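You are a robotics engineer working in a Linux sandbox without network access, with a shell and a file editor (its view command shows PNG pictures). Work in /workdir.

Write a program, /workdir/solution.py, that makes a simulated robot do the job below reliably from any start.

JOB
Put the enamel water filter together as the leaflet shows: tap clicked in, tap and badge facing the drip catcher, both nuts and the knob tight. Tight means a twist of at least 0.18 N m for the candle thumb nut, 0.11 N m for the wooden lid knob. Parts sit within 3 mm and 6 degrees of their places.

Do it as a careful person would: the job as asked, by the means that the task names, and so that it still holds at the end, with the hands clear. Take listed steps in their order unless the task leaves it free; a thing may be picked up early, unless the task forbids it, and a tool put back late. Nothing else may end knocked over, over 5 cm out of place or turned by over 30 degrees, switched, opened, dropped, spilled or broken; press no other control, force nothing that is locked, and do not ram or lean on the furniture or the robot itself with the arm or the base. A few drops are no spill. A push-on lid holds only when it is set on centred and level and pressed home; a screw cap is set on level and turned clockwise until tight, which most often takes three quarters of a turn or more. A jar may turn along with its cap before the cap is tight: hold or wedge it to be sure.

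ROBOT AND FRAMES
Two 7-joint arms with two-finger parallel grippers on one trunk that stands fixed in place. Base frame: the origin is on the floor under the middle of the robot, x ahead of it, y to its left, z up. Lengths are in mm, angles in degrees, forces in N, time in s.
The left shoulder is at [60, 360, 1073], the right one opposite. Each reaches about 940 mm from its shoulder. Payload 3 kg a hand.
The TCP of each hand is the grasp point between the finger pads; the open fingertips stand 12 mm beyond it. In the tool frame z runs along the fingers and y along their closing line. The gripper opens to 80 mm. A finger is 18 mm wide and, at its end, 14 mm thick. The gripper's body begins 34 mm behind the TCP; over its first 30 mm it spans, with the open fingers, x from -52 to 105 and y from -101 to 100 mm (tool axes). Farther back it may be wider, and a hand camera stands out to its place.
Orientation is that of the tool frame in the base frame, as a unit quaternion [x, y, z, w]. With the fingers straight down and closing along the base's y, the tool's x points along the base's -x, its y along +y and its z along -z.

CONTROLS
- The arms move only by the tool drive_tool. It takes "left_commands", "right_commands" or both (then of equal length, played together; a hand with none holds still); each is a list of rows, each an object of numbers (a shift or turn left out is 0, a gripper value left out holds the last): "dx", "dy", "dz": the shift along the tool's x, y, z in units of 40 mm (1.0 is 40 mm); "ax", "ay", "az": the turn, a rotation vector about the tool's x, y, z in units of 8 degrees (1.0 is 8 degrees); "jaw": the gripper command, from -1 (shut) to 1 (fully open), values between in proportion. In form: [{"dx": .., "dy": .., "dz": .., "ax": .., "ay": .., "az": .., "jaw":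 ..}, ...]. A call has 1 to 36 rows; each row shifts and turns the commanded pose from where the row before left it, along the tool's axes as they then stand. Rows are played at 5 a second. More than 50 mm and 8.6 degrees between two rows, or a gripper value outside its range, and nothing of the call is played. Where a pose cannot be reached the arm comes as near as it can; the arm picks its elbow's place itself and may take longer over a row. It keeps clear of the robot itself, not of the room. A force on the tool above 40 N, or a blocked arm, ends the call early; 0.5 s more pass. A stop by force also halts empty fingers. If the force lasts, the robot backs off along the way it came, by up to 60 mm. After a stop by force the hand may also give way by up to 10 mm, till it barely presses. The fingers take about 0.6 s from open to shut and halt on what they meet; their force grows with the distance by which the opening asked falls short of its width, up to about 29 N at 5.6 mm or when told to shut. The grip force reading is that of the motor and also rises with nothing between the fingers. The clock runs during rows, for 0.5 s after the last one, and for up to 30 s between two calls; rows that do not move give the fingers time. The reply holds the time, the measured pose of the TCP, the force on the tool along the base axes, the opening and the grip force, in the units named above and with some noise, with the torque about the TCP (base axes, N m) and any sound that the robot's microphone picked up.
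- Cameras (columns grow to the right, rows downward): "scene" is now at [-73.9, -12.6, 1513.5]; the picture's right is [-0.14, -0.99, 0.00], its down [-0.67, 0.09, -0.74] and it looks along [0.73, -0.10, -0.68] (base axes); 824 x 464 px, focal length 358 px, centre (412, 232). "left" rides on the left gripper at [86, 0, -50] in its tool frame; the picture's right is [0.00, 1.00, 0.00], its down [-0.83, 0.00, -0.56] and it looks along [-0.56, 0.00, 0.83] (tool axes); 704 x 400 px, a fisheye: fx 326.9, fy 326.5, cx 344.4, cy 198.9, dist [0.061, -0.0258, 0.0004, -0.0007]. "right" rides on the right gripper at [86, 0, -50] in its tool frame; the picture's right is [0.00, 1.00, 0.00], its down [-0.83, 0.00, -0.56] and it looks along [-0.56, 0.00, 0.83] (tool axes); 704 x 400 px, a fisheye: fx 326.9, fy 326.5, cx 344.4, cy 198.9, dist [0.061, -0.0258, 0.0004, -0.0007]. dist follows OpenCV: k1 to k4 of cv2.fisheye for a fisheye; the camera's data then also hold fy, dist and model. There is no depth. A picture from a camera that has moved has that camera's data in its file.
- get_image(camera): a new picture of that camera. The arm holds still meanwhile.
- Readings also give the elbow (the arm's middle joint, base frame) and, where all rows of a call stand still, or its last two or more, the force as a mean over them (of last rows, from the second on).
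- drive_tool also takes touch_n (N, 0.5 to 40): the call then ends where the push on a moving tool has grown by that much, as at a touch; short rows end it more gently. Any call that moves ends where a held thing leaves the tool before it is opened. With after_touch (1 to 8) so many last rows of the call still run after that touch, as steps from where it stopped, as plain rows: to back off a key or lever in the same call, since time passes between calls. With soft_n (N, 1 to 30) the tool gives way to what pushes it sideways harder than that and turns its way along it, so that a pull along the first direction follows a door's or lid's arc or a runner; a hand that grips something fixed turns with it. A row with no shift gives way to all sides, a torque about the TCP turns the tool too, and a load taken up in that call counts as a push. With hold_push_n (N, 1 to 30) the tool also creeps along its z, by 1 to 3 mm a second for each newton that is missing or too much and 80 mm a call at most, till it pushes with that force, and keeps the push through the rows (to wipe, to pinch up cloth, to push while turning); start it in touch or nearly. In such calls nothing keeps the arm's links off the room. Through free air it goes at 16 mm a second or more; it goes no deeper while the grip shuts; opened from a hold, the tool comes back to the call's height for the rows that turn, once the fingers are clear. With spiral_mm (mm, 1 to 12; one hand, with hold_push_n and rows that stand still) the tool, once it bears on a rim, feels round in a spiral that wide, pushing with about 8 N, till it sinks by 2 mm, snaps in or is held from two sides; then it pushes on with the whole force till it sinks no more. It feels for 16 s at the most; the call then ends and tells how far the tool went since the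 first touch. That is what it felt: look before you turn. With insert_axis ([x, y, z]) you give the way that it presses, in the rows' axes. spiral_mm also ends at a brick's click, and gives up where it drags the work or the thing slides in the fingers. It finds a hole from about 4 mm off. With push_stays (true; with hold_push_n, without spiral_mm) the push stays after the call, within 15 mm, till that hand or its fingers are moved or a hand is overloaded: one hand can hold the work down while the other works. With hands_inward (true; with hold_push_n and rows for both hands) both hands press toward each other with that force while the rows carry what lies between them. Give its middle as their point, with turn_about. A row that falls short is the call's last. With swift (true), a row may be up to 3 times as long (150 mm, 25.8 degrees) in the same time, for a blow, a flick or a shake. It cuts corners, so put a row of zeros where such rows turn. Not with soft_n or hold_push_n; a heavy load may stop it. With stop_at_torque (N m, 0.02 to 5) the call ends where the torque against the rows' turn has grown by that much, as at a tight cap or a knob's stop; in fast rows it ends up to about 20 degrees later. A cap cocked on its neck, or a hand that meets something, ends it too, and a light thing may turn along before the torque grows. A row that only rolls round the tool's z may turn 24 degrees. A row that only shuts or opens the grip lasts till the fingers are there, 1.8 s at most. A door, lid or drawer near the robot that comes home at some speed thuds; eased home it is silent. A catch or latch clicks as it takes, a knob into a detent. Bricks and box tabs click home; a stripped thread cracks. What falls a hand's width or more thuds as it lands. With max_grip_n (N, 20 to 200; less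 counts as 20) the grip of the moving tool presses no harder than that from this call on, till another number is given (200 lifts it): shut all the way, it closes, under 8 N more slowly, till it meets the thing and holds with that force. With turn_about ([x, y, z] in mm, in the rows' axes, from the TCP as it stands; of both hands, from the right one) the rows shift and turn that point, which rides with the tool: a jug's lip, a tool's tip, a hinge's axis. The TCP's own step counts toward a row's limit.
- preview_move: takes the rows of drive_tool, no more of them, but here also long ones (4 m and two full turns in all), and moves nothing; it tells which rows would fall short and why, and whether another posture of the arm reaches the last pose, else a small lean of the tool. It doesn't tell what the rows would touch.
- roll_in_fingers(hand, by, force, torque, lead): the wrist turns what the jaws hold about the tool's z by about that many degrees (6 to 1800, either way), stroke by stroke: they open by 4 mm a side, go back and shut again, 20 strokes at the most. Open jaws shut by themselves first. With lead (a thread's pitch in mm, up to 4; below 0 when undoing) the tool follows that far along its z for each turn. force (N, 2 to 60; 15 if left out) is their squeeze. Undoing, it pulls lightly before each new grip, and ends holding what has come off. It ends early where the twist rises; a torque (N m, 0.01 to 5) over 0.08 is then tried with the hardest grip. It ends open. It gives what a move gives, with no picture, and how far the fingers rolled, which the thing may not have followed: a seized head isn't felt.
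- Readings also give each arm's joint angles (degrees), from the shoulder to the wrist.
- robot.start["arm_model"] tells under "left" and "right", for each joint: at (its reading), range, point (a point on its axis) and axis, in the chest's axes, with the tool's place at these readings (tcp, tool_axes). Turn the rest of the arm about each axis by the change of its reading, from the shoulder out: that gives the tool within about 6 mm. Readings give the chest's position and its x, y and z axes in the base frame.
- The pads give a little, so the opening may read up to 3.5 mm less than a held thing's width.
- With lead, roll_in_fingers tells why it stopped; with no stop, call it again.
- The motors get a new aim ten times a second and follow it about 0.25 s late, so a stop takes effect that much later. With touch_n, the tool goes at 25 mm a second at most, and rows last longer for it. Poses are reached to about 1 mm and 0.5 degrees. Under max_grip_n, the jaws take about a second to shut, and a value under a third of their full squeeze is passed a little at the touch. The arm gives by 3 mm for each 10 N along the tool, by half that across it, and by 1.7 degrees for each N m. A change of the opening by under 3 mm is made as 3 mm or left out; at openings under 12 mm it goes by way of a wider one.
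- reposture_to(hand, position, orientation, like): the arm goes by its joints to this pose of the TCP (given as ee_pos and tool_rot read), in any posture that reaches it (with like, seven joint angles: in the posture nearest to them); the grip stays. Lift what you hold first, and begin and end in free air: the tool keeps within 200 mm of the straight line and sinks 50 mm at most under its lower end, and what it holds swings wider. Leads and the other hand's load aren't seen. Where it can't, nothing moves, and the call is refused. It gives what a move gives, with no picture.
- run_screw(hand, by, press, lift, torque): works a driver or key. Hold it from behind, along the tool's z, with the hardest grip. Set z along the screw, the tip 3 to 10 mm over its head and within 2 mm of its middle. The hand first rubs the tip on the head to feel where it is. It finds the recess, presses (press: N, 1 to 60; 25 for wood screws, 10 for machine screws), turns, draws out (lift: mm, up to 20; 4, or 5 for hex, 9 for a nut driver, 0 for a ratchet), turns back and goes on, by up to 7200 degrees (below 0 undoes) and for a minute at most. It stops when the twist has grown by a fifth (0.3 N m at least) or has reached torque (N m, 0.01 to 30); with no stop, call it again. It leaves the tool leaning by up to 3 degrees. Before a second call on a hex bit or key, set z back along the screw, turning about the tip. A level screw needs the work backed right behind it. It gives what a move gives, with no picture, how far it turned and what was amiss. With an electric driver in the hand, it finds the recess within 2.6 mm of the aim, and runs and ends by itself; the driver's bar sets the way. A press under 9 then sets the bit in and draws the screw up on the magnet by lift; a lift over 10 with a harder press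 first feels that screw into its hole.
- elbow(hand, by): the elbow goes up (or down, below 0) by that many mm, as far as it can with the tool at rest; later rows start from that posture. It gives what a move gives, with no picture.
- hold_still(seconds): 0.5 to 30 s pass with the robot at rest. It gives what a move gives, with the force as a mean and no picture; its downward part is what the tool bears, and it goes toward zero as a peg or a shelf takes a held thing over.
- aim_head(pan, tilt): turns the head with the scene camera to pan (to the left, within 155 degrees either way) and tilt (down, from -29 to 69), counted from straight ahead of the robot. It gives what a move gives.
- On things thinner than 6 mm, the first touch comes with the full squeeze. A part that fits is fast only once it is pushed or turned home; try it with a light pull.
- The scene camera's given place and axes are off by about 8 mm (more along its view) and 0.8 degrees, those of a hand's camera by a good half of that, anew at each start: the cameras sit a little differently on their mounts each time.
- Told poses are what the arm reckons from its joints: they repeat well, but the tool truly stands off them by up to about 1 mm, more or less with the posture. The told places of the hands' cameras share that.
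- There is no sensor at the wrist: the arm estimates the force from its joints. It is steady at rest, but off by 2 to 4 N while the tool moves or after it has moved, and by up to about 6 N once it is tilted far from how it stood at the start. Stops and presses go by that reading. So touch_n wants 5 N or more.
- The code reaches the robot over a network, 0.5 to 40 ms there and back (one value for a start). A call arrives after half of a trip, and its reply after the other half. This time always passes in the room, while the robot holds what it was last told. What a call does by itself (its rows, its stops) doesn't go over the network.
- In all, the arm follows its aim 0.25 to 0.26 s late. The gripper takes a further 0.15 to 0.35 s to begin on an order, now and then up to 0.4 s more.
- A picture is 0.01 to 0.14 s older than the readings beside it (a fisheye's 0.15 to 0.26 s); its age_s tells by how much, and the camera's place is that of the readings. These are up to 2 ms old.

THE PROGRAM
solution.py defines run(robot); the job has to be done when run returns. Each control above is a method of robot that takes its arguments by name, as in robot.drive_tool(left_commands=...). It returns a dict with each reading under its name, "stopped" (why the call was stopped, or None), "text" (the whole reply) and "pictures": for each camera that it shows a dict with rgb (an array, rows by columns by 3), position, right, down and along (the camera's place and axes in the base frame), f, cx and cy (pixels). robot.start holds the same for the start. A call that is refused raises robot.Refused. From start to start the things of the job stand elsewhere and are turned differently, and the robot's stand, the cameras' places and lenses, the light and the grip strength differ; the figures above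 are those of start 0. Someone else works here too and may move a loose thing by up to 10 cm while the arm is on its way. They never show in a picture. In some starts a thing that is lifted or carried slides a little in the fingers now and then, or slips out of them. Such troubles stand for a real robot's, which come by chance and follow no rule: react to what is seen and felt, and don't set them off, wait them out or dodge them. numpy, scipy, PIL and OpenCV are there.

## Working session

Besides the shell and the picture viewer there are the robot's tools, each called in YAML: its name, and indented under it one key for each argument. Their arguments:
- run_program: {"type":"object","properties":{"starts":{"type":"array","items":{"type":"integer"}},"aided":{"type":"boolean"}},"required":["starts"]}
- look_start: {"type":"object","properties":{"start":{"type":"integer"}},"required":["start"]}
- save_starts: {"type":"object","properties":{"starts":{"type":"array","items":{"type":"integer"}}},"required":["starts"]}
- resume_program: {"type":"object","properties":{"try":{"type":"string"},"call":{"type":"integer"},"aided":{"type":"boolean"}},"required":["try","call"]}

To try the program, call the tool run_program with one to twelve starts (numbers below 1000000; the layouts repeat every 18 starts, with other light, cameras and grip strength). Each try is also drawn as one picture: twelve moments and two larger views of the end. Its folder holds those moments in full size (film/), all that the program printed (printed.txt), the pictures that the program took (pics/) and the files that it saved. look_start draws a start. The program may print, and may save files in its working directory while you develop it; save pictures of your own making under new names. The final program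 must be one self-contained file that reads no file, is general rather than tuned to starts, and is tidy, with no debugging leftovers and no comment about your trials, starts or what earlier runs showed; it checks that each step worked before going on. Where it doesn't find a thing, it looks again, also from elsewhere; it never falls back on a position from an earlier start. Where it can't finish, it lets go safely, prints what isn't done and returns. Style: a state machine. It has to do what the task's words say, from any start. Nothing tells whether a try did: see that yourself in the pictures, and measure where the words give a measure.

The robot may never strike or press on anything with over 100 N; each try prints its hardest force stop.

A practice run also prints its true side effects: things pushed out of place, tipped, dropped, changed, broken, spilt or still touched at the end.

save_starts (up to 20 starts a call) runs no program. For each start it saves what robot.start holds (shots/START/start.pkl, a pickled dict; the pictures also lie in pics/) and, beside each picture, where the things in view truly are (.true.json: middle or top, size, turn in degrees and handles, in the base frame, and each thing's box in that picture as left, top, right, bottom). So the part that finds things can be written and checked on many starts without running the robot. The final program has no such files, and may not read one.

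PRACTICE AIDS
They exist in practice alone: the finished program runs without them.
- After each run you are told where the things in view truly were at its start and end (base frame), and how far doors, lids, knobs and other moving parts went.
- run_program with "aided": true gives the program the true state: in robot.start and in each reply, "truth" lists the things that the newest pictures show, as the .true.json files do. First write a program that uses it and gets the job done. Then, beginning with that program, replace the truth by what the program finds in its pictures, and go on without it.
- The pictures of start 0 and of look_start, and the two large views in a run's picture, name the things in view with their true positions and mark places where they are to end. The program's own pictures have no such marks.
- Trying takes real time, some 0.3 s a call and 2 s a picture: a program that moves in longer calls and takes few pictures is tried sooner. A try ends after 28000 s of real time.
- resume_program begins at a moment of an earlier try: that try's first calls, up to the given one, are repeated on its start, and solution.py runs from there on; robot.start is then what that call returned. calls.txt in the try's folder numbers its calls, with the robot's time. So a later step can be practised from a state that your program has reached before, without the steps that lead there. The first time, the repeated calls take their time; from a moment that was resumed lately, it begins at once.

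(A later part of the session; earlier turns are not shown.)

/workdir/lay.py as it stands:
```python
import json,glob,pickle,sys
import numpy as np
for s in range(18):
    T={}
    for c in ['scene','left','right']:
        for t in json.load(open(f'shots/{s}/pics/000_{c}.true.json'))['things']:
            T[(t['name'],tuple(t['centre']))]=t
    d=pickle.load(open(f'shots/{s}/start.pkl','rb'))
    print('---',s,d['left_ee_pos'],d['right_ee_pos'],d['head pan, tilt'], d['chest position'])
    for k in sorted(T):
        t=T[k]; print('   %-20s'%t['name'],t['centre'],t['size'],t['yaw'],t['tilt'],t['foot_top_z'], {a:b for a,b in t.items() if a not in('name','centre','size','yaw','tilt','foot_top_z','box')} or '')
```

View /workdir/pics/all_scene.png

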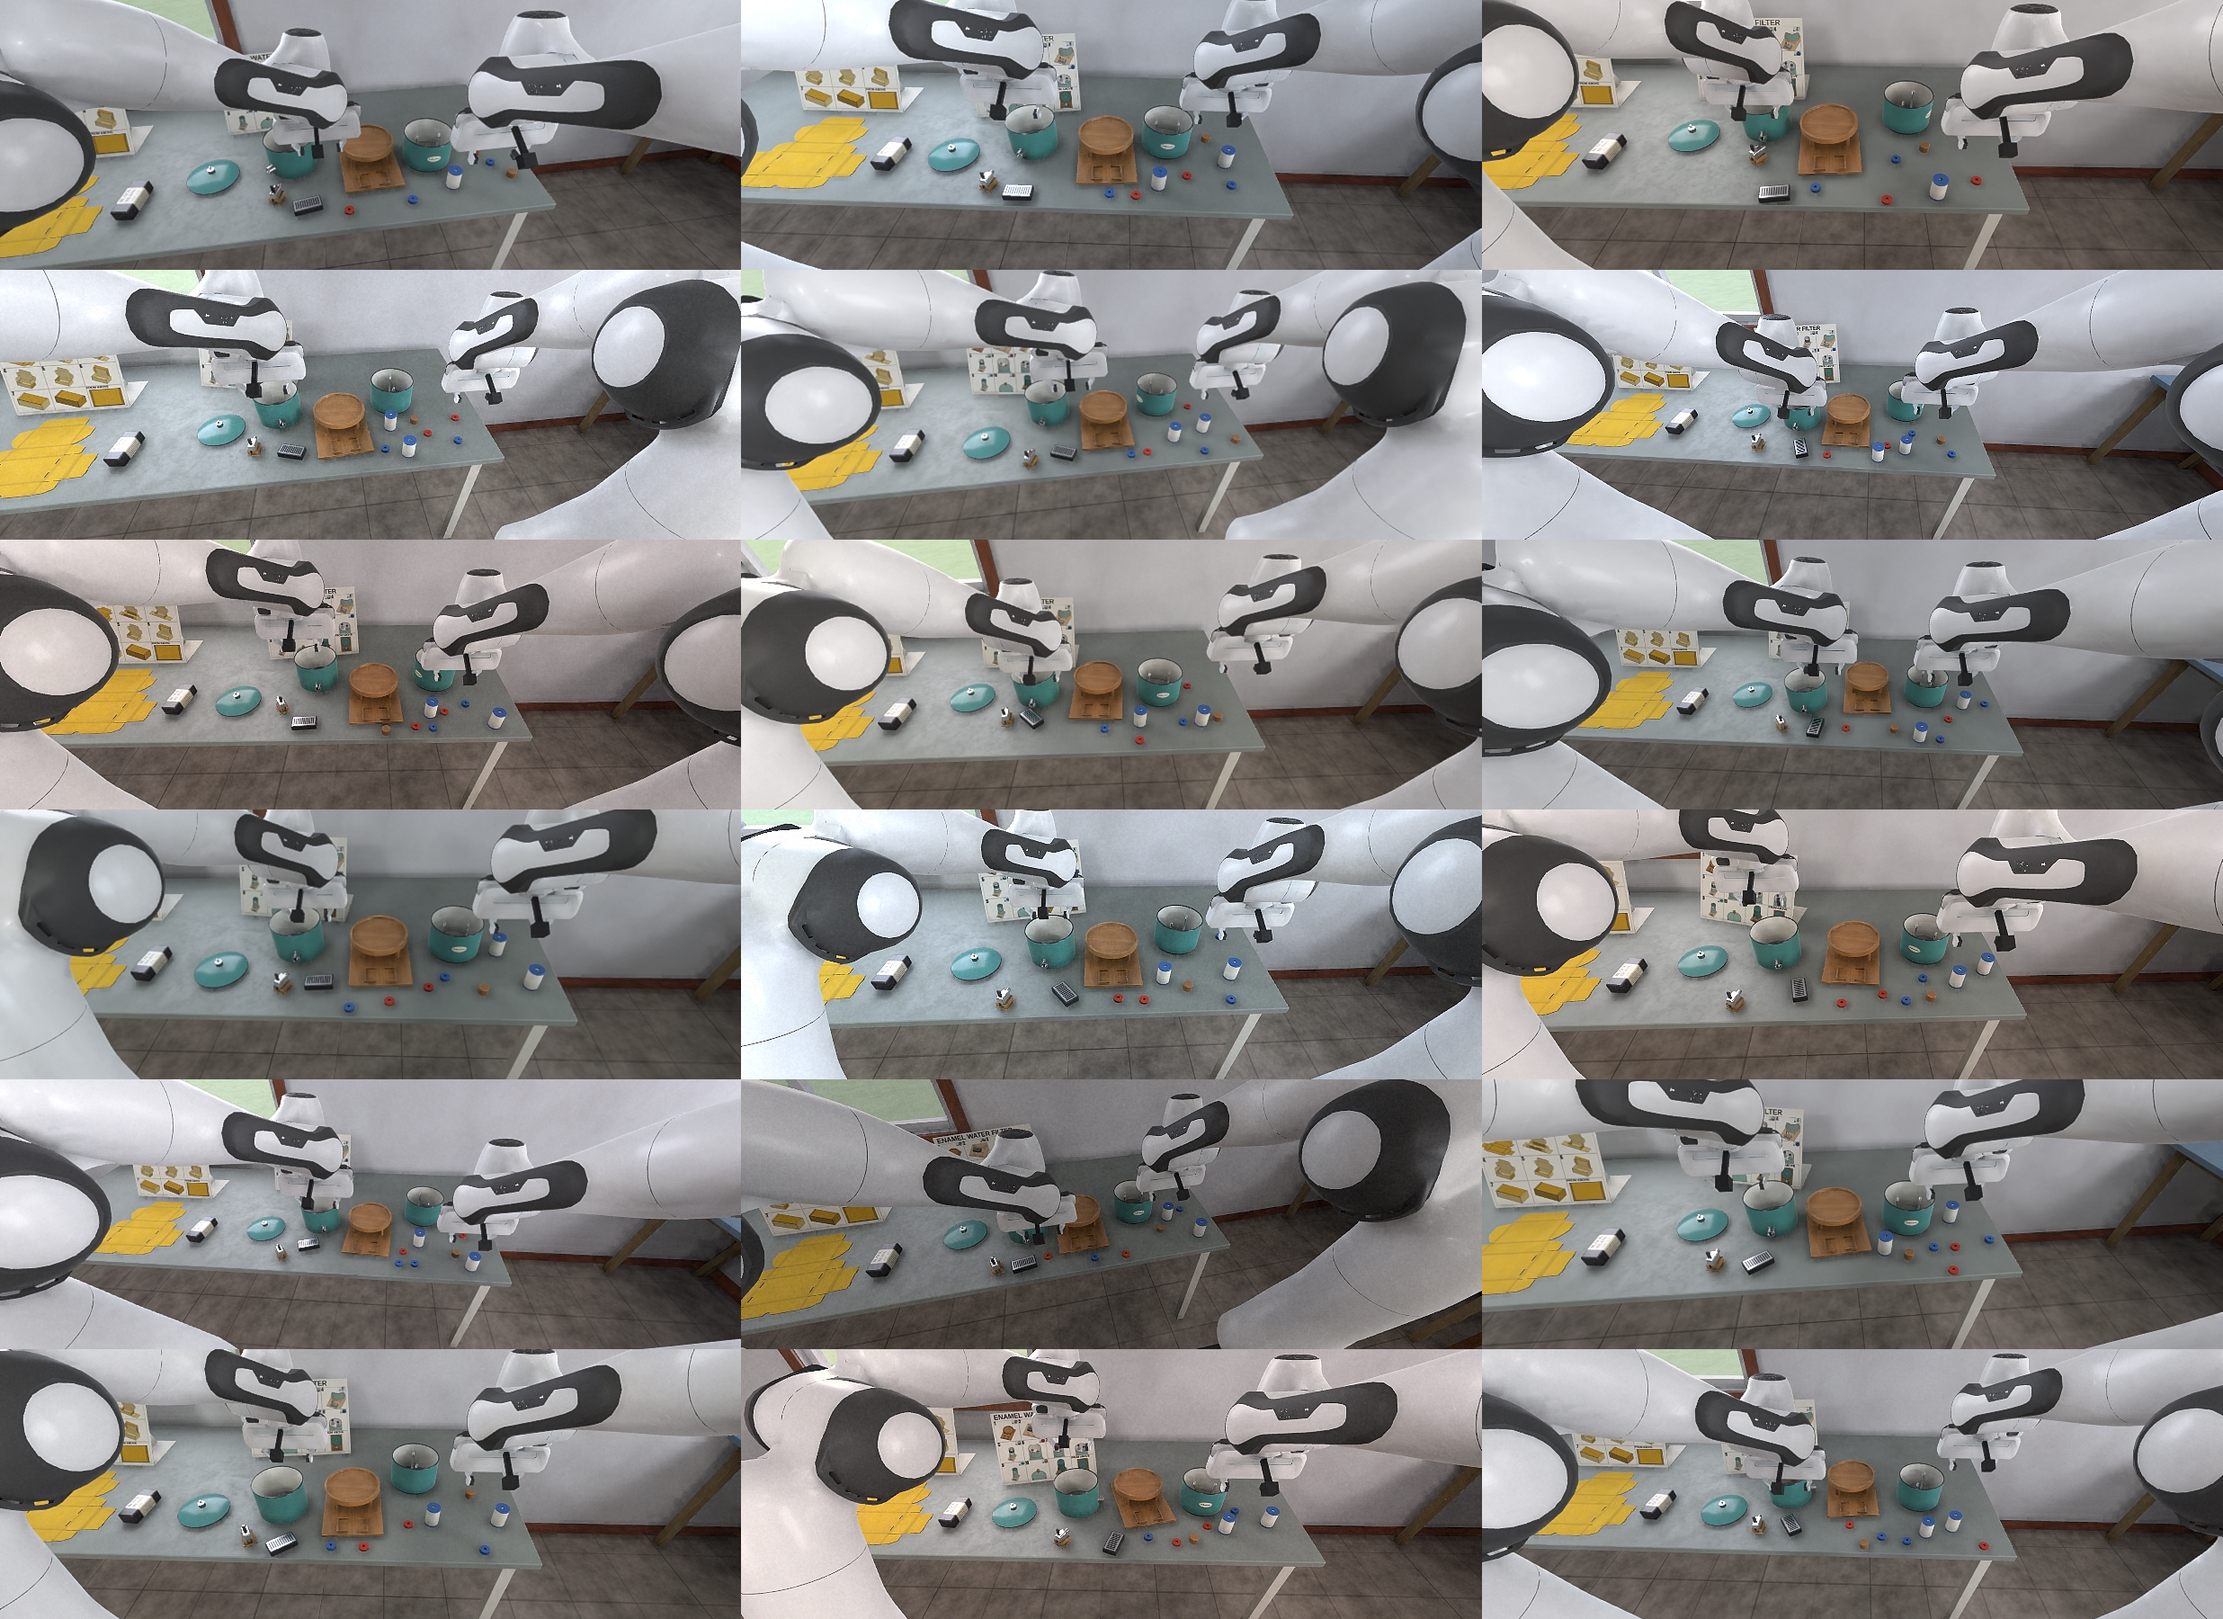

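```bash
cd /workdir; python3 lay.py | tail -n +151
```

```text
--- 10 [687.1, 115.2, 1000.4] [556.9, -394.3, 1014.9] [-3.1, 44.4] [0.0, 0.1, 1072.9]
   candle seal          [579.0, -167.0, 735.0] [32.0, 30.0, 10.0] -37.0 0 [730.0, 740.0] 
   candle seal          [589.0, -83.0, 735.0] [32.0, 30.0, 10.0] 172.0 0 [730.0, 740.0] 
   candle thumb nut     [566.0, -454.0, 737.0] [30.0, 29.0, 14.0] 146.0 0 [730.0, 744.0] 
   candle thumb nut     [898.0, -517.0, 737.0] [30.0, 29.0, 14.0] 115.0 0 [730.0, 744.0] 
   drip catcher         [611.0, 91.0, 741.0] [90.0, 50.0, 22.0] -144.0 0 [730.0, 752.0] 
   enamel lid           [775.0, 420.0, 755.0] [174.0, 174.0, 51.0] 11.0 0 [730.0, 781.0] 
   enamel tank          [826.0, 149.0, 790.0] [171.0, 171.0, 120.0] -101.0 0 [730.0, 850.0] 
   enamel top chamber   [879.0, -331.0, 790.0] [171.0, 171.0, 120.0] 122.0 0 [730.0, 850.0] 
   filter candle        [668.0, -244.0, 766.0] [45.0, 43.0, 72.0] -163.0 0 [730.0, 802.0] 
   filter candle        [679.0, -487.0, 766.0] [45.0, 43.0, 72.0] -26.0 0 [730.0, 802.0] 
   oak filter stand     [783.0, -73.0, 767.0] [200.0, 285.0, 74.0] -91.0 0 [730.0, 804.0] 
   push-in tap          [593.0, 279.0, 772.0] [24.0, 66.0, 58.0] -110.0 90 [739.0, 805.0] 
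   tap rest             [585.0, 281.0, 742.0] [44.0, 48.0, 24.0] -110.0 0 [730.0, 754.0] 
   wooden lid knob      [628.0, -323.0, 741.0] [32.0, 32.0, 22.0] -63.0 0 [730.0, 752.0] 
--- 11 [656.3, 206.6, 1076.8] [458.8, -302.5, 1090.0] [-2.0, 44.2] [0.1, -0.1, 1073.0]
   candle seal          [590.0, 3.0, 735.0] [32.0, 30.0, 10.0] 174.0 0 [730.0, 740.0] 
   candle seal          [625.0, -135.0, 735.0] [32.0, 30.0, 10.0] 73.0 0 [730.0, 740.0] 
   candle thumb nut     [592.0, -208.0, 737.0] [30.0, 29.0, 14.0] -1.0 0 [730.0, 744.0] 
   candle thumb nut     [694.0, -284.0, 737.0] [30.0, 29.0, 14.0] 0.0 0 [730.0, 744.0] 
   drip catcher         [648.0, 145.0, 741.0] [90.0, 50.0, 22.0] -170.0 0 [730.0, 752.0] 
   enamel lid           [810.0, 511.0, 755.0] [174.0, 174.0, 51.0] -9.0 0 [730.0, 781.0] 
   enamel tank          [844.0, 239.0, 790.0] [171.0, 171.0, 120.0] -81.0 0 [730.0, 850.0] 
   enamel top chamber   [849.0, -312.0, 790.0] [171.0, 171.0, 120.0] -128.0 0 [730.0, 850.0] 
   filter candle        [669.0, -394.0, 766.0] [45.0, 43.0, 72.0] 65.0 0 [730.0, 802.0] 
   filter candle        [729.0, -510.0, 766.0] [45.0, 43.0, 72.0] 52.0 0 [730.0, 802.0] 
   oak filter stand     [816.0, -42.0, 767.0] [200.0, 285.0, 74.0] -96.0 0 [730.0, 804.0] 
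   push-in tap          [603.0, 341.0, 772.0] [24.0, 66.0, 58.0] -112.0 90 [739.0, 805.0] 
   tap rest             [595.0, 344.0, 742.0] [44.0, 48.0, 24.0] -112.0 0 [730.0, 754.0] 
   wooden lid knob      [606.0, -293.0, 741.0] [32.0, 32.0, 22.0] -63.0 0 [730.0, 752.0] 
--- 12 [512.3, 199.2, 1077.9] [465.1, -240.4, 1007.8] [4.8, 44.7] [-0.1, -0.1, 1073.0]
   candle seal          [662.0, -77.0, 735.0] [32.0, 30.0, 10.0] -28.0 0 [730.0, 740.0] 
   candle seal          [780.0, -349.0, 735.0] [32.0, 30.0, 10.0] -176.0 0 [730.0, 740.0] 
   candle thumb nut     [593.0, -58.0, 737.0] [30.0, 29.0, 14.0] 168.0 0 [730.0, 744.0] 
   candle thumb nut     [596.0, -121.0, 737.0] [30.0, 29.0, 14.0] 144.0 0 [730.0, 744.0] 
   drip catcher         [672.0, 333.0, 741.0] [90.0, 50.0, 22.0] -71.0 0 [730.0, 752.0] 
   enamel lid           [770.0, 559.0, 755.0] [174.0, 174.0, 51.0] 103.0 0 [730.0, 781.0] 
   enamel tank          [839.0, 308.0, 790.0] [171.0, 171.0, 120.0] -71.0 0 [730.0, 850.0] 
   enamel top chamber   [914.0, -175.0, 790.0] [171.0, 171.0, 120.0] 27.0 0 [730.0, 850.0] 
   filter candle        [595.0, -345.0, 766.0] [45.0, 43.0, 72.0] -76.0 0 [730.0, 802.0] 
   filter candle        [715.0, -144.0, 766.0] [45.0, 43.0, 72.0] -140.0 0 [730.0, 802.0] 
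   oak filter stand     [775.0, 77.0, 767.0] [200.0, 285.0, 74.0] -92.0 0 [730.0, 804.0] 
   push-in tap          [614.0, 437.0, 772.0] [24.0, 66.0, 58.0] -55.0 90 [739.0, 805.0] 
   tap rest             [608.0, 432.0, 742.0] [44.0, 48.0, 24.0] -55.0 0 [730.0, 754.0] 
   wooden lid knob      [660.0, -297.0, 741.0] [32.0, 32.0, 22.0] 63.0 0 [730.0, 752.0] 
--- 13 [480.2, 66.2, 995.5] [541.7, -323.6, 1017.1] [-12.5, 46.5] [0.0, -0.1, 1073.1]
   candle seal          [567.0, -208.0, 735.0] [32.0, 30.0, 10.0] 114.0 0 [730.0, 740.0] 
   candle seal          [624.0, 90.0, 735.0] [32.0, 30.0, 10.0] -140.0 0 [730.0, 740.0] 
   candle thumb nut     [575.0, -86.0, 737.0] [30.0, 29.0, 14.0] 136.0 0 [730.0, 744.0] 
   candle thumb nut     [777.0, -520.0, 737.0] [30.0, 29.0, 14.0] 43.0 0 [730.0, 744.0] 
   drip catcher         [597.0, 178.0, 741.0] [90.0, 50.0, 22.0] 100.0 0 [730.0, 752.0] 
   enamel lid           [820.0, 420.0, 755.0] [174.0, 174.0, 51.0] 66.0 0 [730.0, 781.0] 
   enamel tank          [798.0, 165.0, 790.0] [171.0, 171.0, 120.0] -90.0 0 [730.0, 850.0] 
   enamel top chamber   [809.0, -301.0, 790.0] [171.0, 171.0, 120.0] -89.0 0 [730.0, 850.0] 
   filter candle        [612.0, -533.0, 766.0] [45.0, 43.0, 72.0] 85.0 0 [730.0, 802.0] 
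   filter candle        [738.0, -440.0, 766.0] [45.0, 43.0, 72.0] 164.0 0 [730.0, 802.0] 
   oak filter stand     [763.0, -54.0, 767.0] [200.0, 285.0, 74.0] -90.0 0 [730.0, 804.0] 
   push-in tap          [609.0, 280.0, 772.0] [24.0, 66.0, 58.0] -73.0 90 [739.0, 805.0] 
   tap rest             [601.0, 277.0, 742.0] [44.0, 48.0, 24.0] -73.0 0 [730.0, 754.0] 
   wooden lid knob      [670.0, -386.0, 741.0] [32.0, 32.0, 22.0] -99.0 0 [730.0, 752.0] 
--- 14 [536.1, 188.5, 1093.1] [507.8, -278.7, 1065.3] [-5.1, 45.0] [-0.1, 0.1, 1073.1]
   candle seal          [550.0, -372.0, 735.0] [32.0, 30.0, 10.0] -60.0 0 [730.0, 740.0] 
   candle seal          [648.0, -409.0, 735.0] [32.0, 30.0, 10.0] 20.0 0 [730.0, 740.0] 
   candle thumb nut     [651.0, -336.0, 737.0] [30.0, 29.0, 14.0] -140.0 0 [730.0, 744.0] 
   candle thumb nut     [670.0, -533.0, 737.0] [30.0, 29.0, 14.0] -129.0 0 [730.0, 744.0] 
   drip catcher         [626.0, 234.0, 741.0] [90.0, 50.0, 22.0] 122.0 0 [730.0, 752.0] 
   enamel lid           [828.0, 454.0, 755.0] [174.0, 174.0, 51.0] -140.0 0 [730.0, 781.0] 
   enamel tank          [833.0, 204.0, 790.0] [171.0, 171.0, 120.0] -88.0 0 [730.0, 850.0] 
   enamel top chamber   [794.0, -270.0, 790.0] [171.0, 171.0, 120.0] -93.0 0 [730.0, 850.0] 
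   filter candle        [651.0, -171.0, 766.0] [45.0, 43.0, 72.0] -169.0 0 [730.0, 802.0] 
   filter candle        [790.0, -429.0, 766.0] [45.0, 43.0, 72.0] 26.0 0 [730.0, 802.0] 
   oak filter stand     [784.0, -18.0, 767.0] [200.0, 285.0, 74.0] -85.0 0 [730.0, 804.0] 
   push-in tap          [640.0, 366.0, 772.0] [24.0, 66.0, 58.0] -103.0 90 [739.0, 805.0] 
   tap rest             [632.0, 368.0, 742.0] [44.0, 48.0, 24.0] -103.0 0 [730.0, 754.0] 
   wooden lid knob      [622.0, -246.0, 741.0] [32.0, 32.0, 22.0] -127.0 0 [730.0, 752.0] 
--- 15 [622.4, 233.8, 1035.8] [533.4, -256.9, 1040.1] [2.2, 44.3] [0.1, -0.1, 1073.0]
   candle seal          [577.0, 49.0, 735.0] [32.0, 30.0, 10.0] 52.0 0 [730.0, 740.0] 
   candle seal          [679.0, -96.0, 735.0] [32.0, 30.0, 10.0] -44.0 0 [730.0, 740.0] 
   candle thumb nut     [574.0, -325.0, 737.0] [30.0, 29.0, 14.0] -51.0 0 [730.0, 744.0] 
   candle thumb nut     [576.0, 151.0, 737.0] [30.0, 29.0, 14.0] -167.0 0 [730.0, 744.0] 
   drip catcher         [577.0, 307.0, 741.0] [90.0, 50.0, 22.0] 125.0 0 [730.0, 752.0] 
   enamel lid           [728.0, 617.0, 755.0] [174.0, 174.0, 51.0] 52.0 0 [730.0, 781.0] 
   enamel tank          [757.0, 343.0, 790.0] [171.0, 171.0, 120.0] 86.0 0 [730.0, 850.0] 
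   enamel top chamber   [916.0, -125.0, 790.0] [171.0, 171.0, 120.0] 6.0 0 [730.0, 850.0] 
   filter candle        [694.0, -174.0, 766.0] [45.0, 43.0, 72.0] -140.0 0 [730.0, 802.0] 
   filter candle        [698.0, -395.0, 766.0] [45.0, 43.0, 72.0] -87.0 0 [730.0, 802.0] 
   oak filter stand     [764.0, 96.0, 767.0] [200.0, 285.0, 74.0] -86.0 0 [730.0, 804.0] 
   push-in tap          [605.0, 423.0, 772.0] [24.0, 66.0, 58.0] -61.0 90 [739.0, 805.0] 
   tap rest             [598.0, 419.0, 742.0] [44.0, 48.0, 24.0] -61.0 0 [730.0, 754.0] 
   wooden lid knob      [834.0, -328.0, 741.0] [32.0, 32.0, 22.0] -4.0 0 [730.0, 752.0] 
--- 16 [669.1, 142.8, 1077.4] [484.4, -299.4, 1078.6] [1.9, 43.3] [0.1, -0.0, 1073.0]
   candle seal          [602.0, -203.0, 735.0] [32.0, 30.0, 10.0] -101.0 0 [730.0, 740.0] 
   candle seal          [685.0, -328.0, 735.0] [32.0, 30.0, 10.0] -78.0 0 [730.0, 740.0] 
   candle thumb nut     [624.0, -104.0, 737.0] [30.0, 29.0, 14.0] -171.0 0 [730.0, 744.0] 
   candle thumb nut     [769.0, -453.0, 737.0] [30.0, 29.0, 14.0] 86.0 0 [730.0, 744.0] 
   drip catcher         [589.0, 19.0, 741.0] [90.0, 50.0, 22.0] -20.0 0 [730.0, 752.0] 
   enamel lid           [746.0, 415.0, 755.0] [174.0, 174.0, 51.0] 87.0 0 [730.0, 781.0] 
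   enamel tank          [806.0, 170.0, 790.0] [171.0, 171.0, 120.0] -3.0 0 [730.0, 850.0] 
   enamel top chamber   [818.0, -327.0, 790.0] [171.0, 171.0, 120.0] -95.0 0 [730.0, 850.0] 
   filter candle        [667.0, -388.0, 766.0] [45.0, 43.0, 72.0] -93.0 0 [730.0, 802.0] 
   filter candle        [704.0, -554.0, 766.0] [45.0, 43.0, 72.0] -76.0 0 [730.0, 802.0] 
   oak filter stand     [825.0, -84.0, 767.0] [200.0, 285.0, 74.0] -76.0 0 [730.0, 804.0] 
   push-in tap          [606.0, 199.0, 772.0] [24.0, 66.0, 58.0] -126.0 90 [739.0, 805.0] 
   tap rest             [600.0, 203.0, 742.0] [44.0, 48.0, 24.0] -126.0 0 [730.0, 754.0] 
   wooden lid knob      [614.0, -265.0, 741.0] [32.0, 32.0, 22.0] -21.0 0 [730.0, 752.0] 
--- 17 [522.9, 196.8, 1023.9] [599.7, -303.8, 1047.7] [1.7, 44.2] [-0.0, -0.2, 1073.0]
   candle seal          [568.0, -435.0, 735.0] [32.0, 30.0, 10.0] -178.0 0 [730.0, 740.0] 
   candle seal          [652.0, 38.0, 735.0] [32.0, 30.0, 10.0] -100.0 0 [730.0, 740.0] 
   candle thumb nut     [580.0, -167.0, 737.0] [30.0, 29.0, 14.0] -166.0 0 [730.0, 744.0] 
   candle thumb nut     [597.0, -78.0, 737.0] [30.0, 29.0, 14.0] 124.0 0 [730.0, 744.0] 
   drip catcher         [640.0, 255.0, 741.0] [90.0, 50.0, 22.0] 32.0 0 [730.0, 752.0] 
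   enamel lid           [717.0, 530.0, 755.0] [174.0, 174.0, 51.0] -95.0 0 [730.0, 781.0] 
   enamel tank          [820.0, 288.0, 790.0] [171.0, 171.0, 120.0] 9.0 0 [730.0, 850.0] 
   enamel top chamber   [815.0, -234.0, 790.0] [171.0, 171.0, 120.0] 153.0 0 [730.0, 850.0] 
   filter candle        [621.0, -238.0, 766.0] [45.0, 43.0, 72.0] -54.0 0 [730.0, 802.0] 
   filter candle        [653.0, -340.0, 766.0] [45.0, 43.0, 72.0] -138.0 0 [730.0, 802.0] 
   oak filter stand     [839.0, 36.0, 767.0] [200.0, 285.0, 74.0] -85.0 0 [730.0, 804.0] 
   push-in tap          [634.0, 371.0, 772.0] [24.0, 66.0, 58.0] -91.0 90 [739.0, 805.0] 
   tap rest             [626.0, 371.0, 742.0] [44.0, 48.0, 24.0] -91.0 0 [730.0, 754.0] 
   wooden lid knob      [559.0, -16.0, 741.0] [32.0, 32.0, 22.0] -18.0 0 [730.0, 752.0] 
```

```bash
cd /workdir; mkdir -p dev; cat > dev/base.py <<'E'
import numpy as np, cv2, json, pickle
from scipy.spatial.transform import Rotation as Rot

def unit(v):
    v=np.asarray(v,float); return v/np.linalg.norm(v,axis=-1,keepdims=True)
def Rz(d): return Rot.from_euler('z',d,degrees=True).as_matrix()
def Ry(d): return Rot.from_euler('y',d,degrees=True).as_matrix()
def Rx(d): return Rot.from_euler('x',d,degrees=True).as_matrix()
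DOWN=np.diag([-1.,1.,-1.])
def down(yaw=0,pitch=0):
    return Rz(yaw)@Ry(-pitch)@DOWN
CAM=np.array([86.,0,-50])

class Arm:
    def __init__(s,robot,name):
        s.r=robot; s.n=name; s.last=robot.start
        s.p=np.array(robot.start[name+'_ee_pos'],float); s.R=Rot.from_quat(robot.start[name+'_tool_rot']).as_matrix()
    def sync(s,rep):
        s.last=rep
        s.p=np.array(rep[s.n+'_ee_pos'],float); s.R=Rot.from_quat(rep[s.n+'_tool_rot']).as_matrix()
    def rows(s,p,R,step=40,astep=7,p0=None,R0=None):
        p0=s.p if p0 is None else p0; R0=s.R if R0 is None else R0
        p=np.array(p,float)
        rv=Rot.from_matrix(R0.T@R).as_rotvec()
        n=max(1,int(np.ceil(max(np.linalg.norm(p-p0)/step,np.degrees(np.linalg.norm(rv))/astep))))
        out=[];Rc=R0
        for i in range(n):
            d=Rc.T@(p-p0)/n/40; a=np.degrees(rv)/n/8
            out.append(dict(dx=d[0],dy=d[1],dz=d[2],ax=a[0],ay=a[1],az=a[2]))
            Rc=Rc@Rot.from_rotvec(rv/n).as_matrix()
        return [{k:float(v) for k,v in r.items()} for r in out]
    def drive(s,rows,**kw):
        for i in range(0,len(rows),36):
            rep=s.r.drive_tool(**{s.n+'_commands':rows[i:i+36]},**kw)
            s.sync(rep)
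            if rep['stopped']: print('stopped',rep['stopped']); break
        return rep
    def go(s,p,R=None,step=40,astep=7,**kw):
        R=s.R if R is None else R
        rep=s.drive(s.rows(p,R,step,astep)+[{}],**kw)
        print(s.n,'go',np.round(p,1),'->',s.p,'angerr %.1f'%np.degrees(Rot.from_matrix(R.T@s.R).magnitude()),rep[s.n+'_joint angles'],rep[s.n+'_ft_force'])
        return rep
    def jaw(s,w,n=3,**kw):
        return s.drive([{'jaw':float(np.clip(w/40-1,-1,1))}]+[{}]*n,**kw)
    def cam_to(s,c,R):
        return s.go(np.array(c,float)-R@CAM,R)
    def pic(s):
        rep=s.r.get_image(camera=s.n)
        return rep['pictures'][s.n]
E
cat > dev/geo.py <<'E'
import numpy as np, cv2, json
from PIL import Image
def load(p):
    c=json.load(open(p.replace('.png','.json')))
    c={k:(np.array(v) if isinstance(v,list) else v) for k,v in c.items()}
    c['rgb']=np.array(Image.open(p).convert('RGB'))
    return c
def axes(c): return np.array([c['right'],c['down'],c['along']])
def proj(c,P):
    q=(np.asarray(P,float)-c['position'])@axes(c).T
    if c.get('model')=='fisheye':
        r=np.hypot(q[...,0],q[...,1]); t=np.arctan2(r,q[...,2]); k=c['dist']; t2=t*t
        d=t*(1+t2*(k[0]+t2*(k[1]+t2*(k[2]+t2*k[3]))))/np.maximum(r,1e-9)
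        return np.stack([c['cx']+c['f']*q[...,0]*d,c['cy']+c['fy']*q[...,1]*d],-1)
    return np.stack([c['cx']+c['f']*q[...,0]/q[...,2],c['cy']+c['f']*q[...,1]/q[...,2]],-1)
def ray(c,uv):
    uv=np.asarray(uv,float)
    x=(uv[...,0]-c['cx'])/c['f']; y=(uv[...,1]-c['cy'])/c.get('fy',c['f'])
    if c.get('model')=='fisheye':
        d=np.hypot(x,y); t=d.copy(); k=c['dist']
        for _ in range(12):
            t2=t*t; t=d/(1+t2*(k[0]+t2*(k[1]+t2*(k[2]+t2*k[3]))))
        s=np.sin(t)/np.maximum(d,1e-9); q=np.stack([x*s,y*s,np.cos(t)],-1)
    else:
        q=np.stack([x,y,np.ones_like(x)],-1); q/=np.linalg.norm(q,axis=-1,keepdims=True)
    return q@axes(c)
def onz(c,uv,z):
    r=ray(c,uv); return c['position']+r*((z-c['position'][2])/r[...,2])[...,None]
def tri(obs):
    A=np.zeros((3,3));b=np.zeros(3)
    for c,uv in obs:
        r=ray(c,uv);M=np.eye(3)-np.outer(r,r);A+=M;b+=M@c['position']
    P=np.linalg.solve(A,b)
    return P,[np.round(proj(c,P)-uv,1) for c,uv in obs]
E
cd dev; python3 -c "
from geo import *
c=load('../shots/1/pics/000_scene.png'); l=load('../shots/1/pics/000_left.png')
print(onz(c,[[378,172],[247,176]],730), onz(l,[[308,331],[486,310]],730))
r=ray(c,[372,87]); 
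for x in (1050,1100,1150): print(c['position']+r*(x-c['position'][0])/r[0])
"
```

```text
[[1058.14452784  170.55524848  730.        ]
 [1015.62925799  661.7833612   730.        ]] [[1065.01586121  155.50568017  730.        ]
 [1006.78134837  542.41274051  730.        ]]
[1050.          166.93393607 1057.75782707]
[1100.          174.22822352 1037.59853443]
[1150.          181.52251097 1017.43924179]
```

```bash
cd /workdir; cat > dev/e1.py <<'E'
def run(robot):
    L=Arm(robot,'left')
    L.cam_to([760,400,1030],down(5,35)); L.pic()
    for z,x,pt in ((1040,900,50),(960,890,42),(925,880,22)):
        for y in ((520,400,270) if z!=960 else (270,400,520)):
            L.cam_to([x-(y-400)*0.1,y,z],down(5,pt)); L.pic()
    L.cam_to([600,400,1100],down(0,0))
    L.go([400,600,1100],down(0,0))
    robot.aim_head(pan=18,tilt=30)
    robot.get_image(camera='scene')
E
cat dev/base.py dev/e1.py > solution.py
```

```text
(no output)
```

run_program:
  starts: [1]
  aided: true

```text
start 1: the program ran to its end; ended at 20 s after 24 calls; force stops 0; side effects: none; picture: runs/003_start1/film.png
truly, at the start (base frame, mm): oak filter stand middle [769.0, 41.0, 767.0], turned -87.0 degrees; drip catcher middle [574.0, 310.0, 741.0], turned -89.0 degrees; enamel tank middle [818.0, 308.0, 790.0], turned -106.0 degrees; enamel top chamber middle [833.0, -172.0, 790.0], turned -92.0 degrees; candle seal middle [583.0, -61.0, 735.0], turned 13.0 degrees; filter candle middle [738.0, -372.0, 766.0], turned -11.0 degrees; candle seal middle [674.0, -234.0, 735.0], turned -14.0 degrees; filter candle middle [627.0, -134.0, 766.0], turned -55.0 degrees; enamel lid middle [745.0, 581.0, 755.0], turned 152.0 degrees; push-in tap middle [615.0, 412.0, 772.0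], turned -104.0 degrees; candle thumb nut middle [585.0, 23.0, 737.0], turned -75.0 degrees; candle thumb nut middle [635.0, -373.0, 737.0], turned 100.0 degrees; wooden lid knob middle [866.0, -330.0, 741.0], turned 96.0 degrees; tap rest middle [607.0, 414.0, 742.0], turned -104.0 degrees
truly, at the end (base frame, mm): oak filter stand middle [769.0, 41.0, 767.0], turned -87.0 degrees; drip catcher middle [574.0, 310.0, 741.0], turned -89.0 degrees; enamel tank middle [818.0, 308.0, 790.0], turned -106.0 degrees; enamel top chamber middle [833.0, -172.0, 790.0], turned -92.0 degrees; candle seal middle [583.0, -61.0, 735.0], turned 13.0 degrees; filter candle middle [738.0, -372.0, 766.0], turned -11.0 degrees; candle seal middle [674.0, -234.0, 735.0], turned -14.0 degrees; filter candle middle [627.0, -134.0, 766.0], turned -55.0 degrees; enamel lid middle [745.0, 581.0, 755.0], turned 152.0 degrees; push-in tap middle [615.0, 412.0, 772.0], turned -104.0 degrees; candle thumb nut middle [585.0, 23.0, 737.0], turned -75.0 degrees; candle thumb nut middle [635.0, -373.0, 737.0], turned 100.0 degrees; wooden lid knob middle [866.0, -330.0, 741.0], turned 96.0 degrees
left go [ 858.7  408.6 1038.4] -> [ 858.5  408.3 1037.3] angerr 0.2 [-3.0, 32.9, -0.6, 89.5, -1.4, 22.7, 2.6] [1.4, -2.1, -0.5]
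left go [ 981.2  528.2 1073.7] -> [ 975.8  523.7 1073.5] angerr 0.5 [-11.9, 68.7, 4.6, 29.1, 2.3, 33.0, -8.3] [0.6, -1.1, -1.0]
left go [ 993.2  408.2 1073.7] -> [ 989.3  417.2 1073.3] angerr 0.4 [-3.1, 70.0, -1.0, 26.9, -1.5, 33.4, 2.8] [0.6, -2.4, 0.5]
left go [1006.2  278.2 1073.7] -> [ 990.3  394.  1073.5] angerr 0.2 [-1.0, 68.8, -2.9, 29.0, -1.3, 32.5, 5.0] [1.0, -1.6, 0.2]
left go [1000.   278.5  980.4] -> [ 990.6  374.8 1057. ] angerr 6.8 [0.6, 70.1, -4.0, 28.4, -1.8, 33.0, 6.9] [1.9, -1.5, -1.1]
left go [987.  408.5 980.4] -> [ 985.8  397.  1006.7] angerr 2.4 [-1.4, 74.3, -2.5, 25.7, 0.1, 35.7, 3.3] [-0.5, -1.6, 0.0]
left go [975.  528.5 980.4] -> [975.8 482.7 988.6] angerr 0.8 [-8.5, 73.0, 2.3, 30.0, 0.4, 34.5, -3.9] [1.3, -1.8, -0.7]
left go [966.1 528.6 910.9] -> [974.  486.1 984.7] angerr 19.8 [-8.8, 73.4, 2.4, 29.4, 0.4, 35.5, -4.2] [0.8, -1.8, -0.6]
left go [978.1 408.6 910.9] -> [972.8 482.  982.8] angerr 19.0 [-8.5, 72.6, 2.1, 30.6, 0.3, 35.8, -3.8] [0.4, -2.1, 0.3]
left go [991.1 278.6 910.9] -> [972.9 471.4 978.1] angerr 18.0 [-7.7, 76.0, 2.1, 24.6, 0.0, 39.4, -2.8] [0.6, -2.0, -0.5]
left go [ 686.  400. 1050.] -> [ 686.   398.6 1049.7] angerr 0.5 [-7.0, 14.5, 3.9, 102.8, -1.5, 62.4, -2.4] [0.1, -0.2, 1.1]
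left go [ 400  600 1100] -> [ 400.4  601.3 1101.1] angerr 0.3 [-21.5, -24.6, -12.5, 138.8, -5.8, 65.6, -30.6] [0.4, -0.9, 0.3]
```

```bash
cd /workdir; ls -R runs/003_start1; cat runs/003_start1/calls.txt; cat > dev/sheet.py <<'E'
import sys
from PIL import Image
out=sys.argv[1]; cols=int(sys.argv[2]); sc=float(sys.argv[3]); fs=sys.argv[4:]
ims=[Image.open(f).convert('RGB') for f in fs]
ims=[im.rotate(180) if ('left' in f or 'right' in f) and sc<0 else im for im,f in zip(ims,fs)]
sc=abs(sc)
w=int(max(i.width for i in ims)*sc);h=int(max(i.height for i in ims)*sc)
W=Image.new('RGB',(w*cols,h*((len(ims)+cols-1)//cols)))
for k,i in enumerate(ims): W.paste(i.resize((int(i.width*sc),int(i.height*sc)),Image.LANCZOS),((k%cols)*w,(k//cols)*h))
W.save(out)
E
python3 dev/sheet.py pics/s.png 3 -1 runs/003_start1/pics/*left.png
```

```text
runs/003_start1:
calls.txt
film
film.png
pics
printed.txt
solution.py

runs/003_start1/film:
00_0s.png
01_0s.png
02_6s.png
03_6s.png
04_12s.png
05_12s.png
06_19s.png
07_19s.png
08_20s.png
09_20s.png
10_20s.png
11_20s.png

runs/003_start1/pics:
000_left.json
000_left.png
000_right.json
000_right.png
000_scene.json
000_scene.png
002_left.json
002_left.png
004_left.json
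004_left.png
007_left.json
007_left.png
009_left.json
009_left.png
011_left.json
011_left.png
013_left.json
013_left.png
015_left.json
015_left.png
018_left.json
018_left.png
020_left.json
020_left.png
022_left.json
022_left.png
027_scene.json
027_scene.png
1 2.8 s drive_tool
2 2.8 s get_image
3 4.6 s drive_tool
4 4.6 s get_image
5 5.7 s drive_tool
6 5.8 s get_image
7 6.5 s drive_tool
8 6.5 s get_image
9 7.3 s drive_tool
10 7.3 s get_image
11 8.4 s drive_tool
12 8.4 s get_image
13 10.3 s drive_tool
14 10.4 s get_image
15 11.9 s drive_tool
16 11.9 s get_image
17 12.7 s drive_tool
18 12.7 s get_image
19 13.4 s drive_tool
20 13.4 s get_image
21 16.3 s drive_tool
22 19.0 s drive_tool
23 20.2 s aim_head
24 20.2 s get_image
```

View /workdir/pics/s.png

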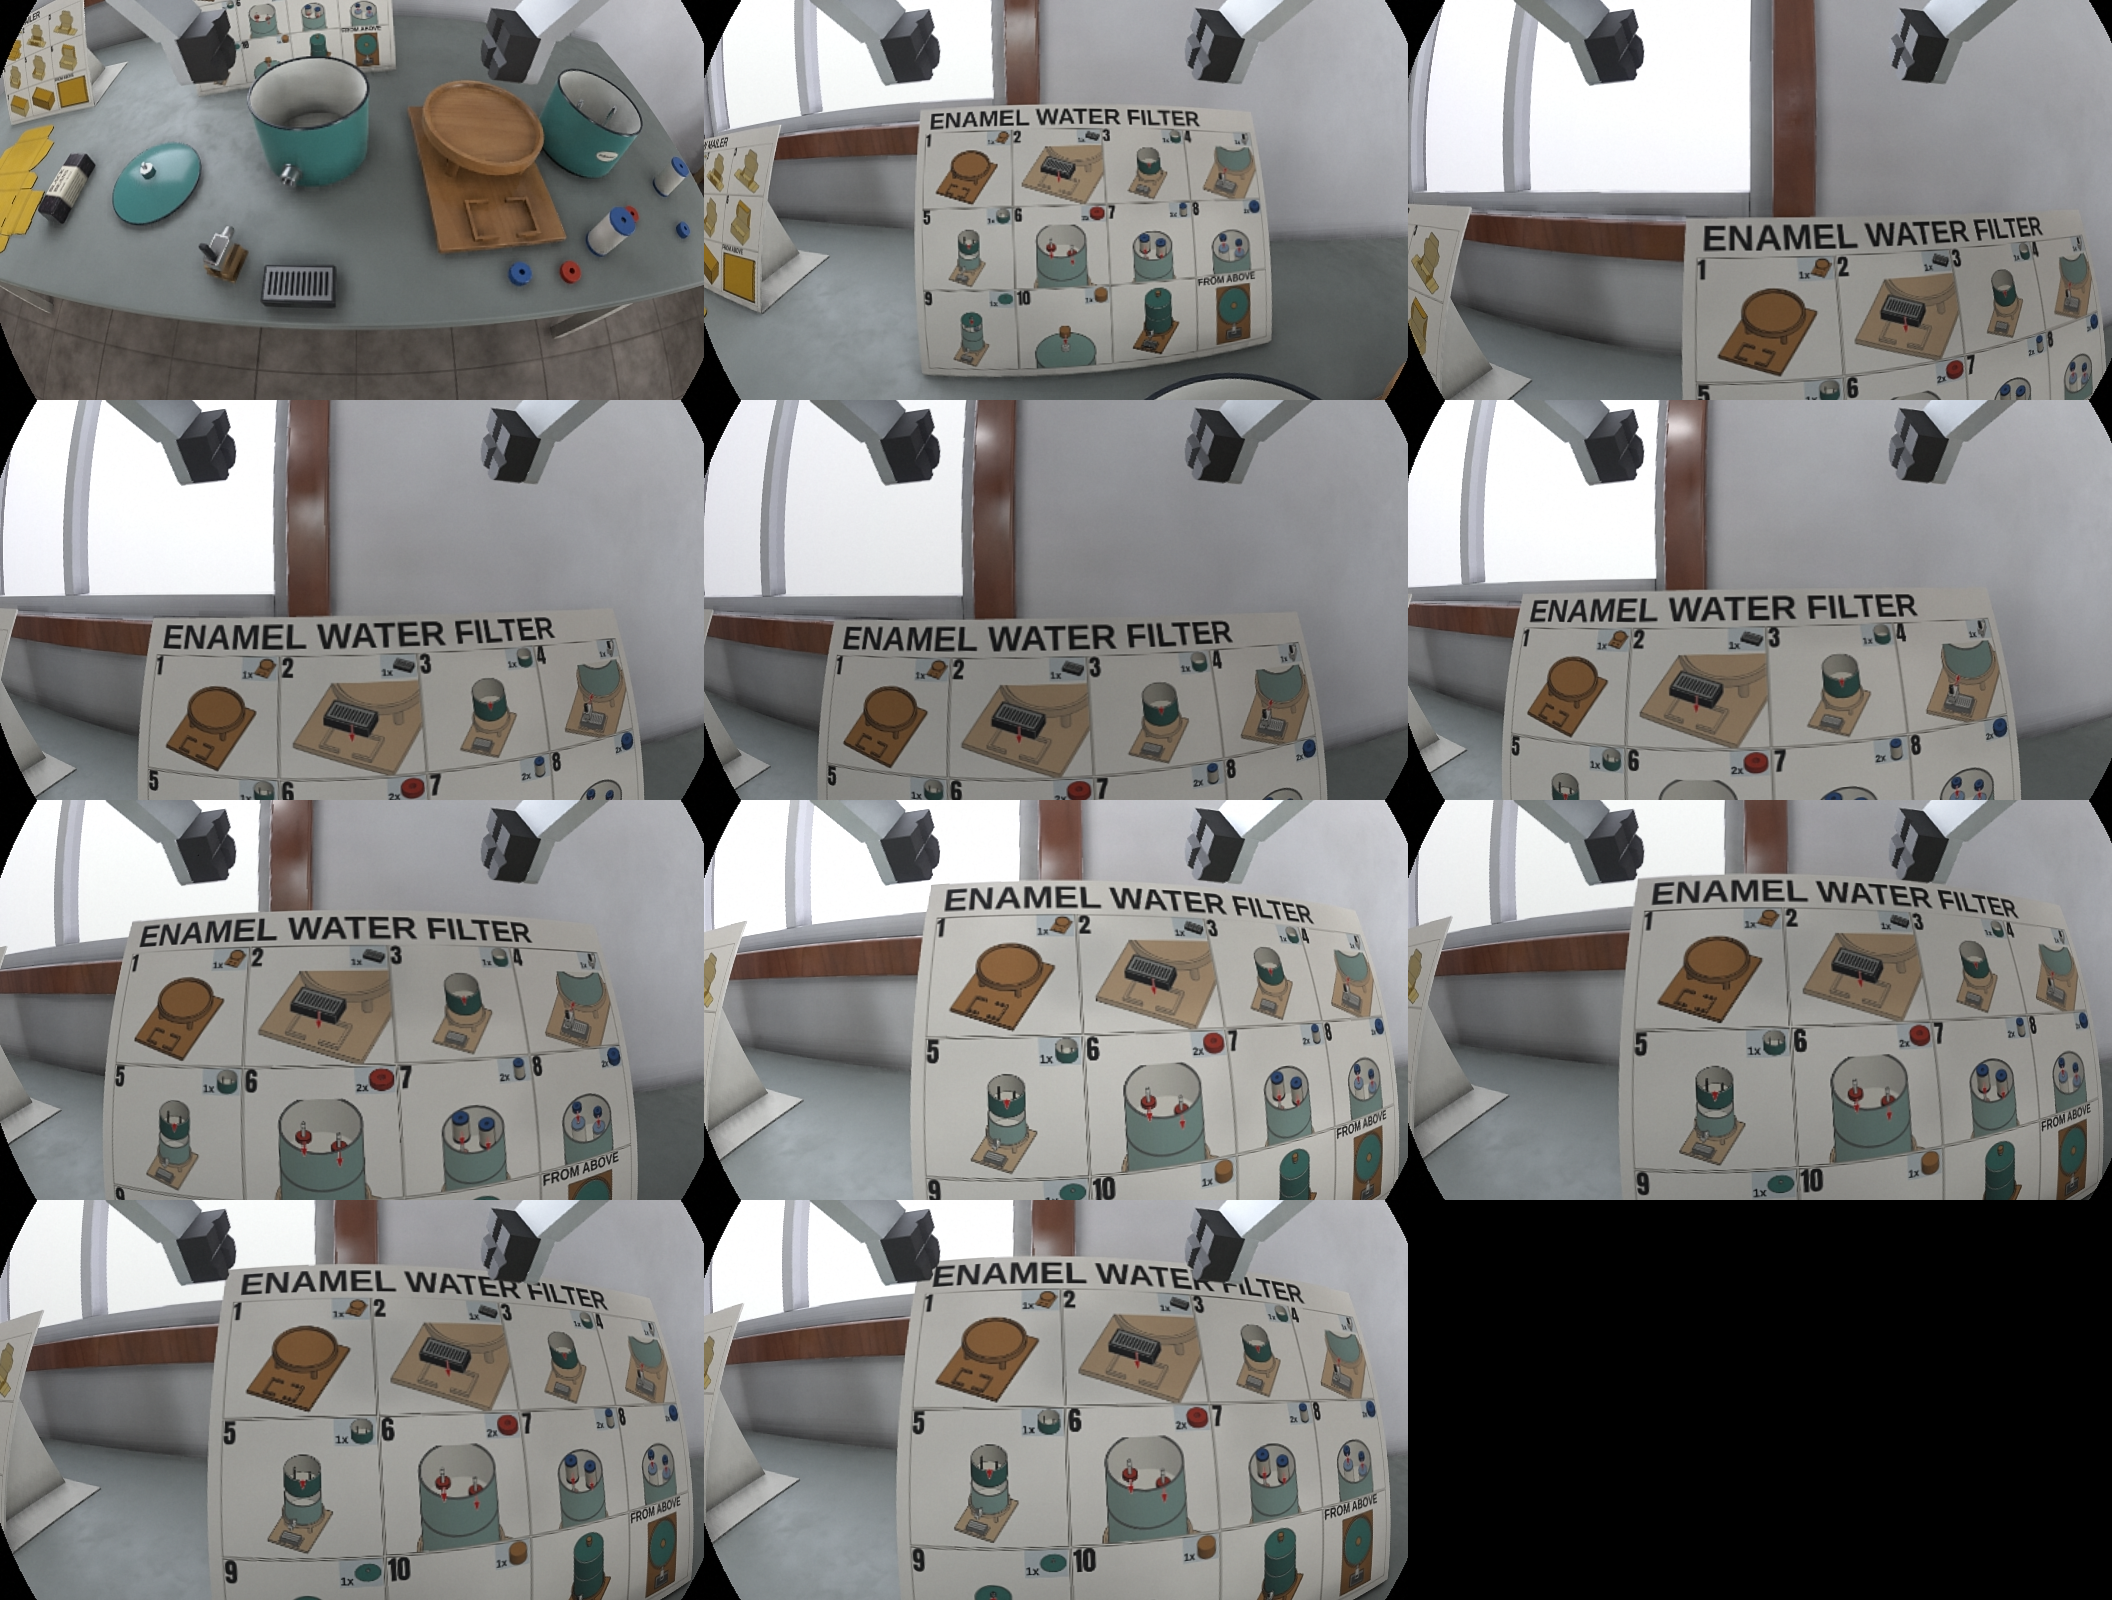

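```bash
cd /workdir; python3 -c "
from PIL import Image
a=Image.open('runs/003_start1/pics/002_left.png').rotate(180).crop((205,95,585,385)).resize((1900,1450),Image.LANCZOS); a.save('pics/a.png')
a=Image.open('runs/003_start1/pics/013_left.png').rotate(180).crop((380,130,660,400)).resize((1400,1350),Image.LANCZOS); a.save('pics/b.png')
"
```

```text
(no output)
```

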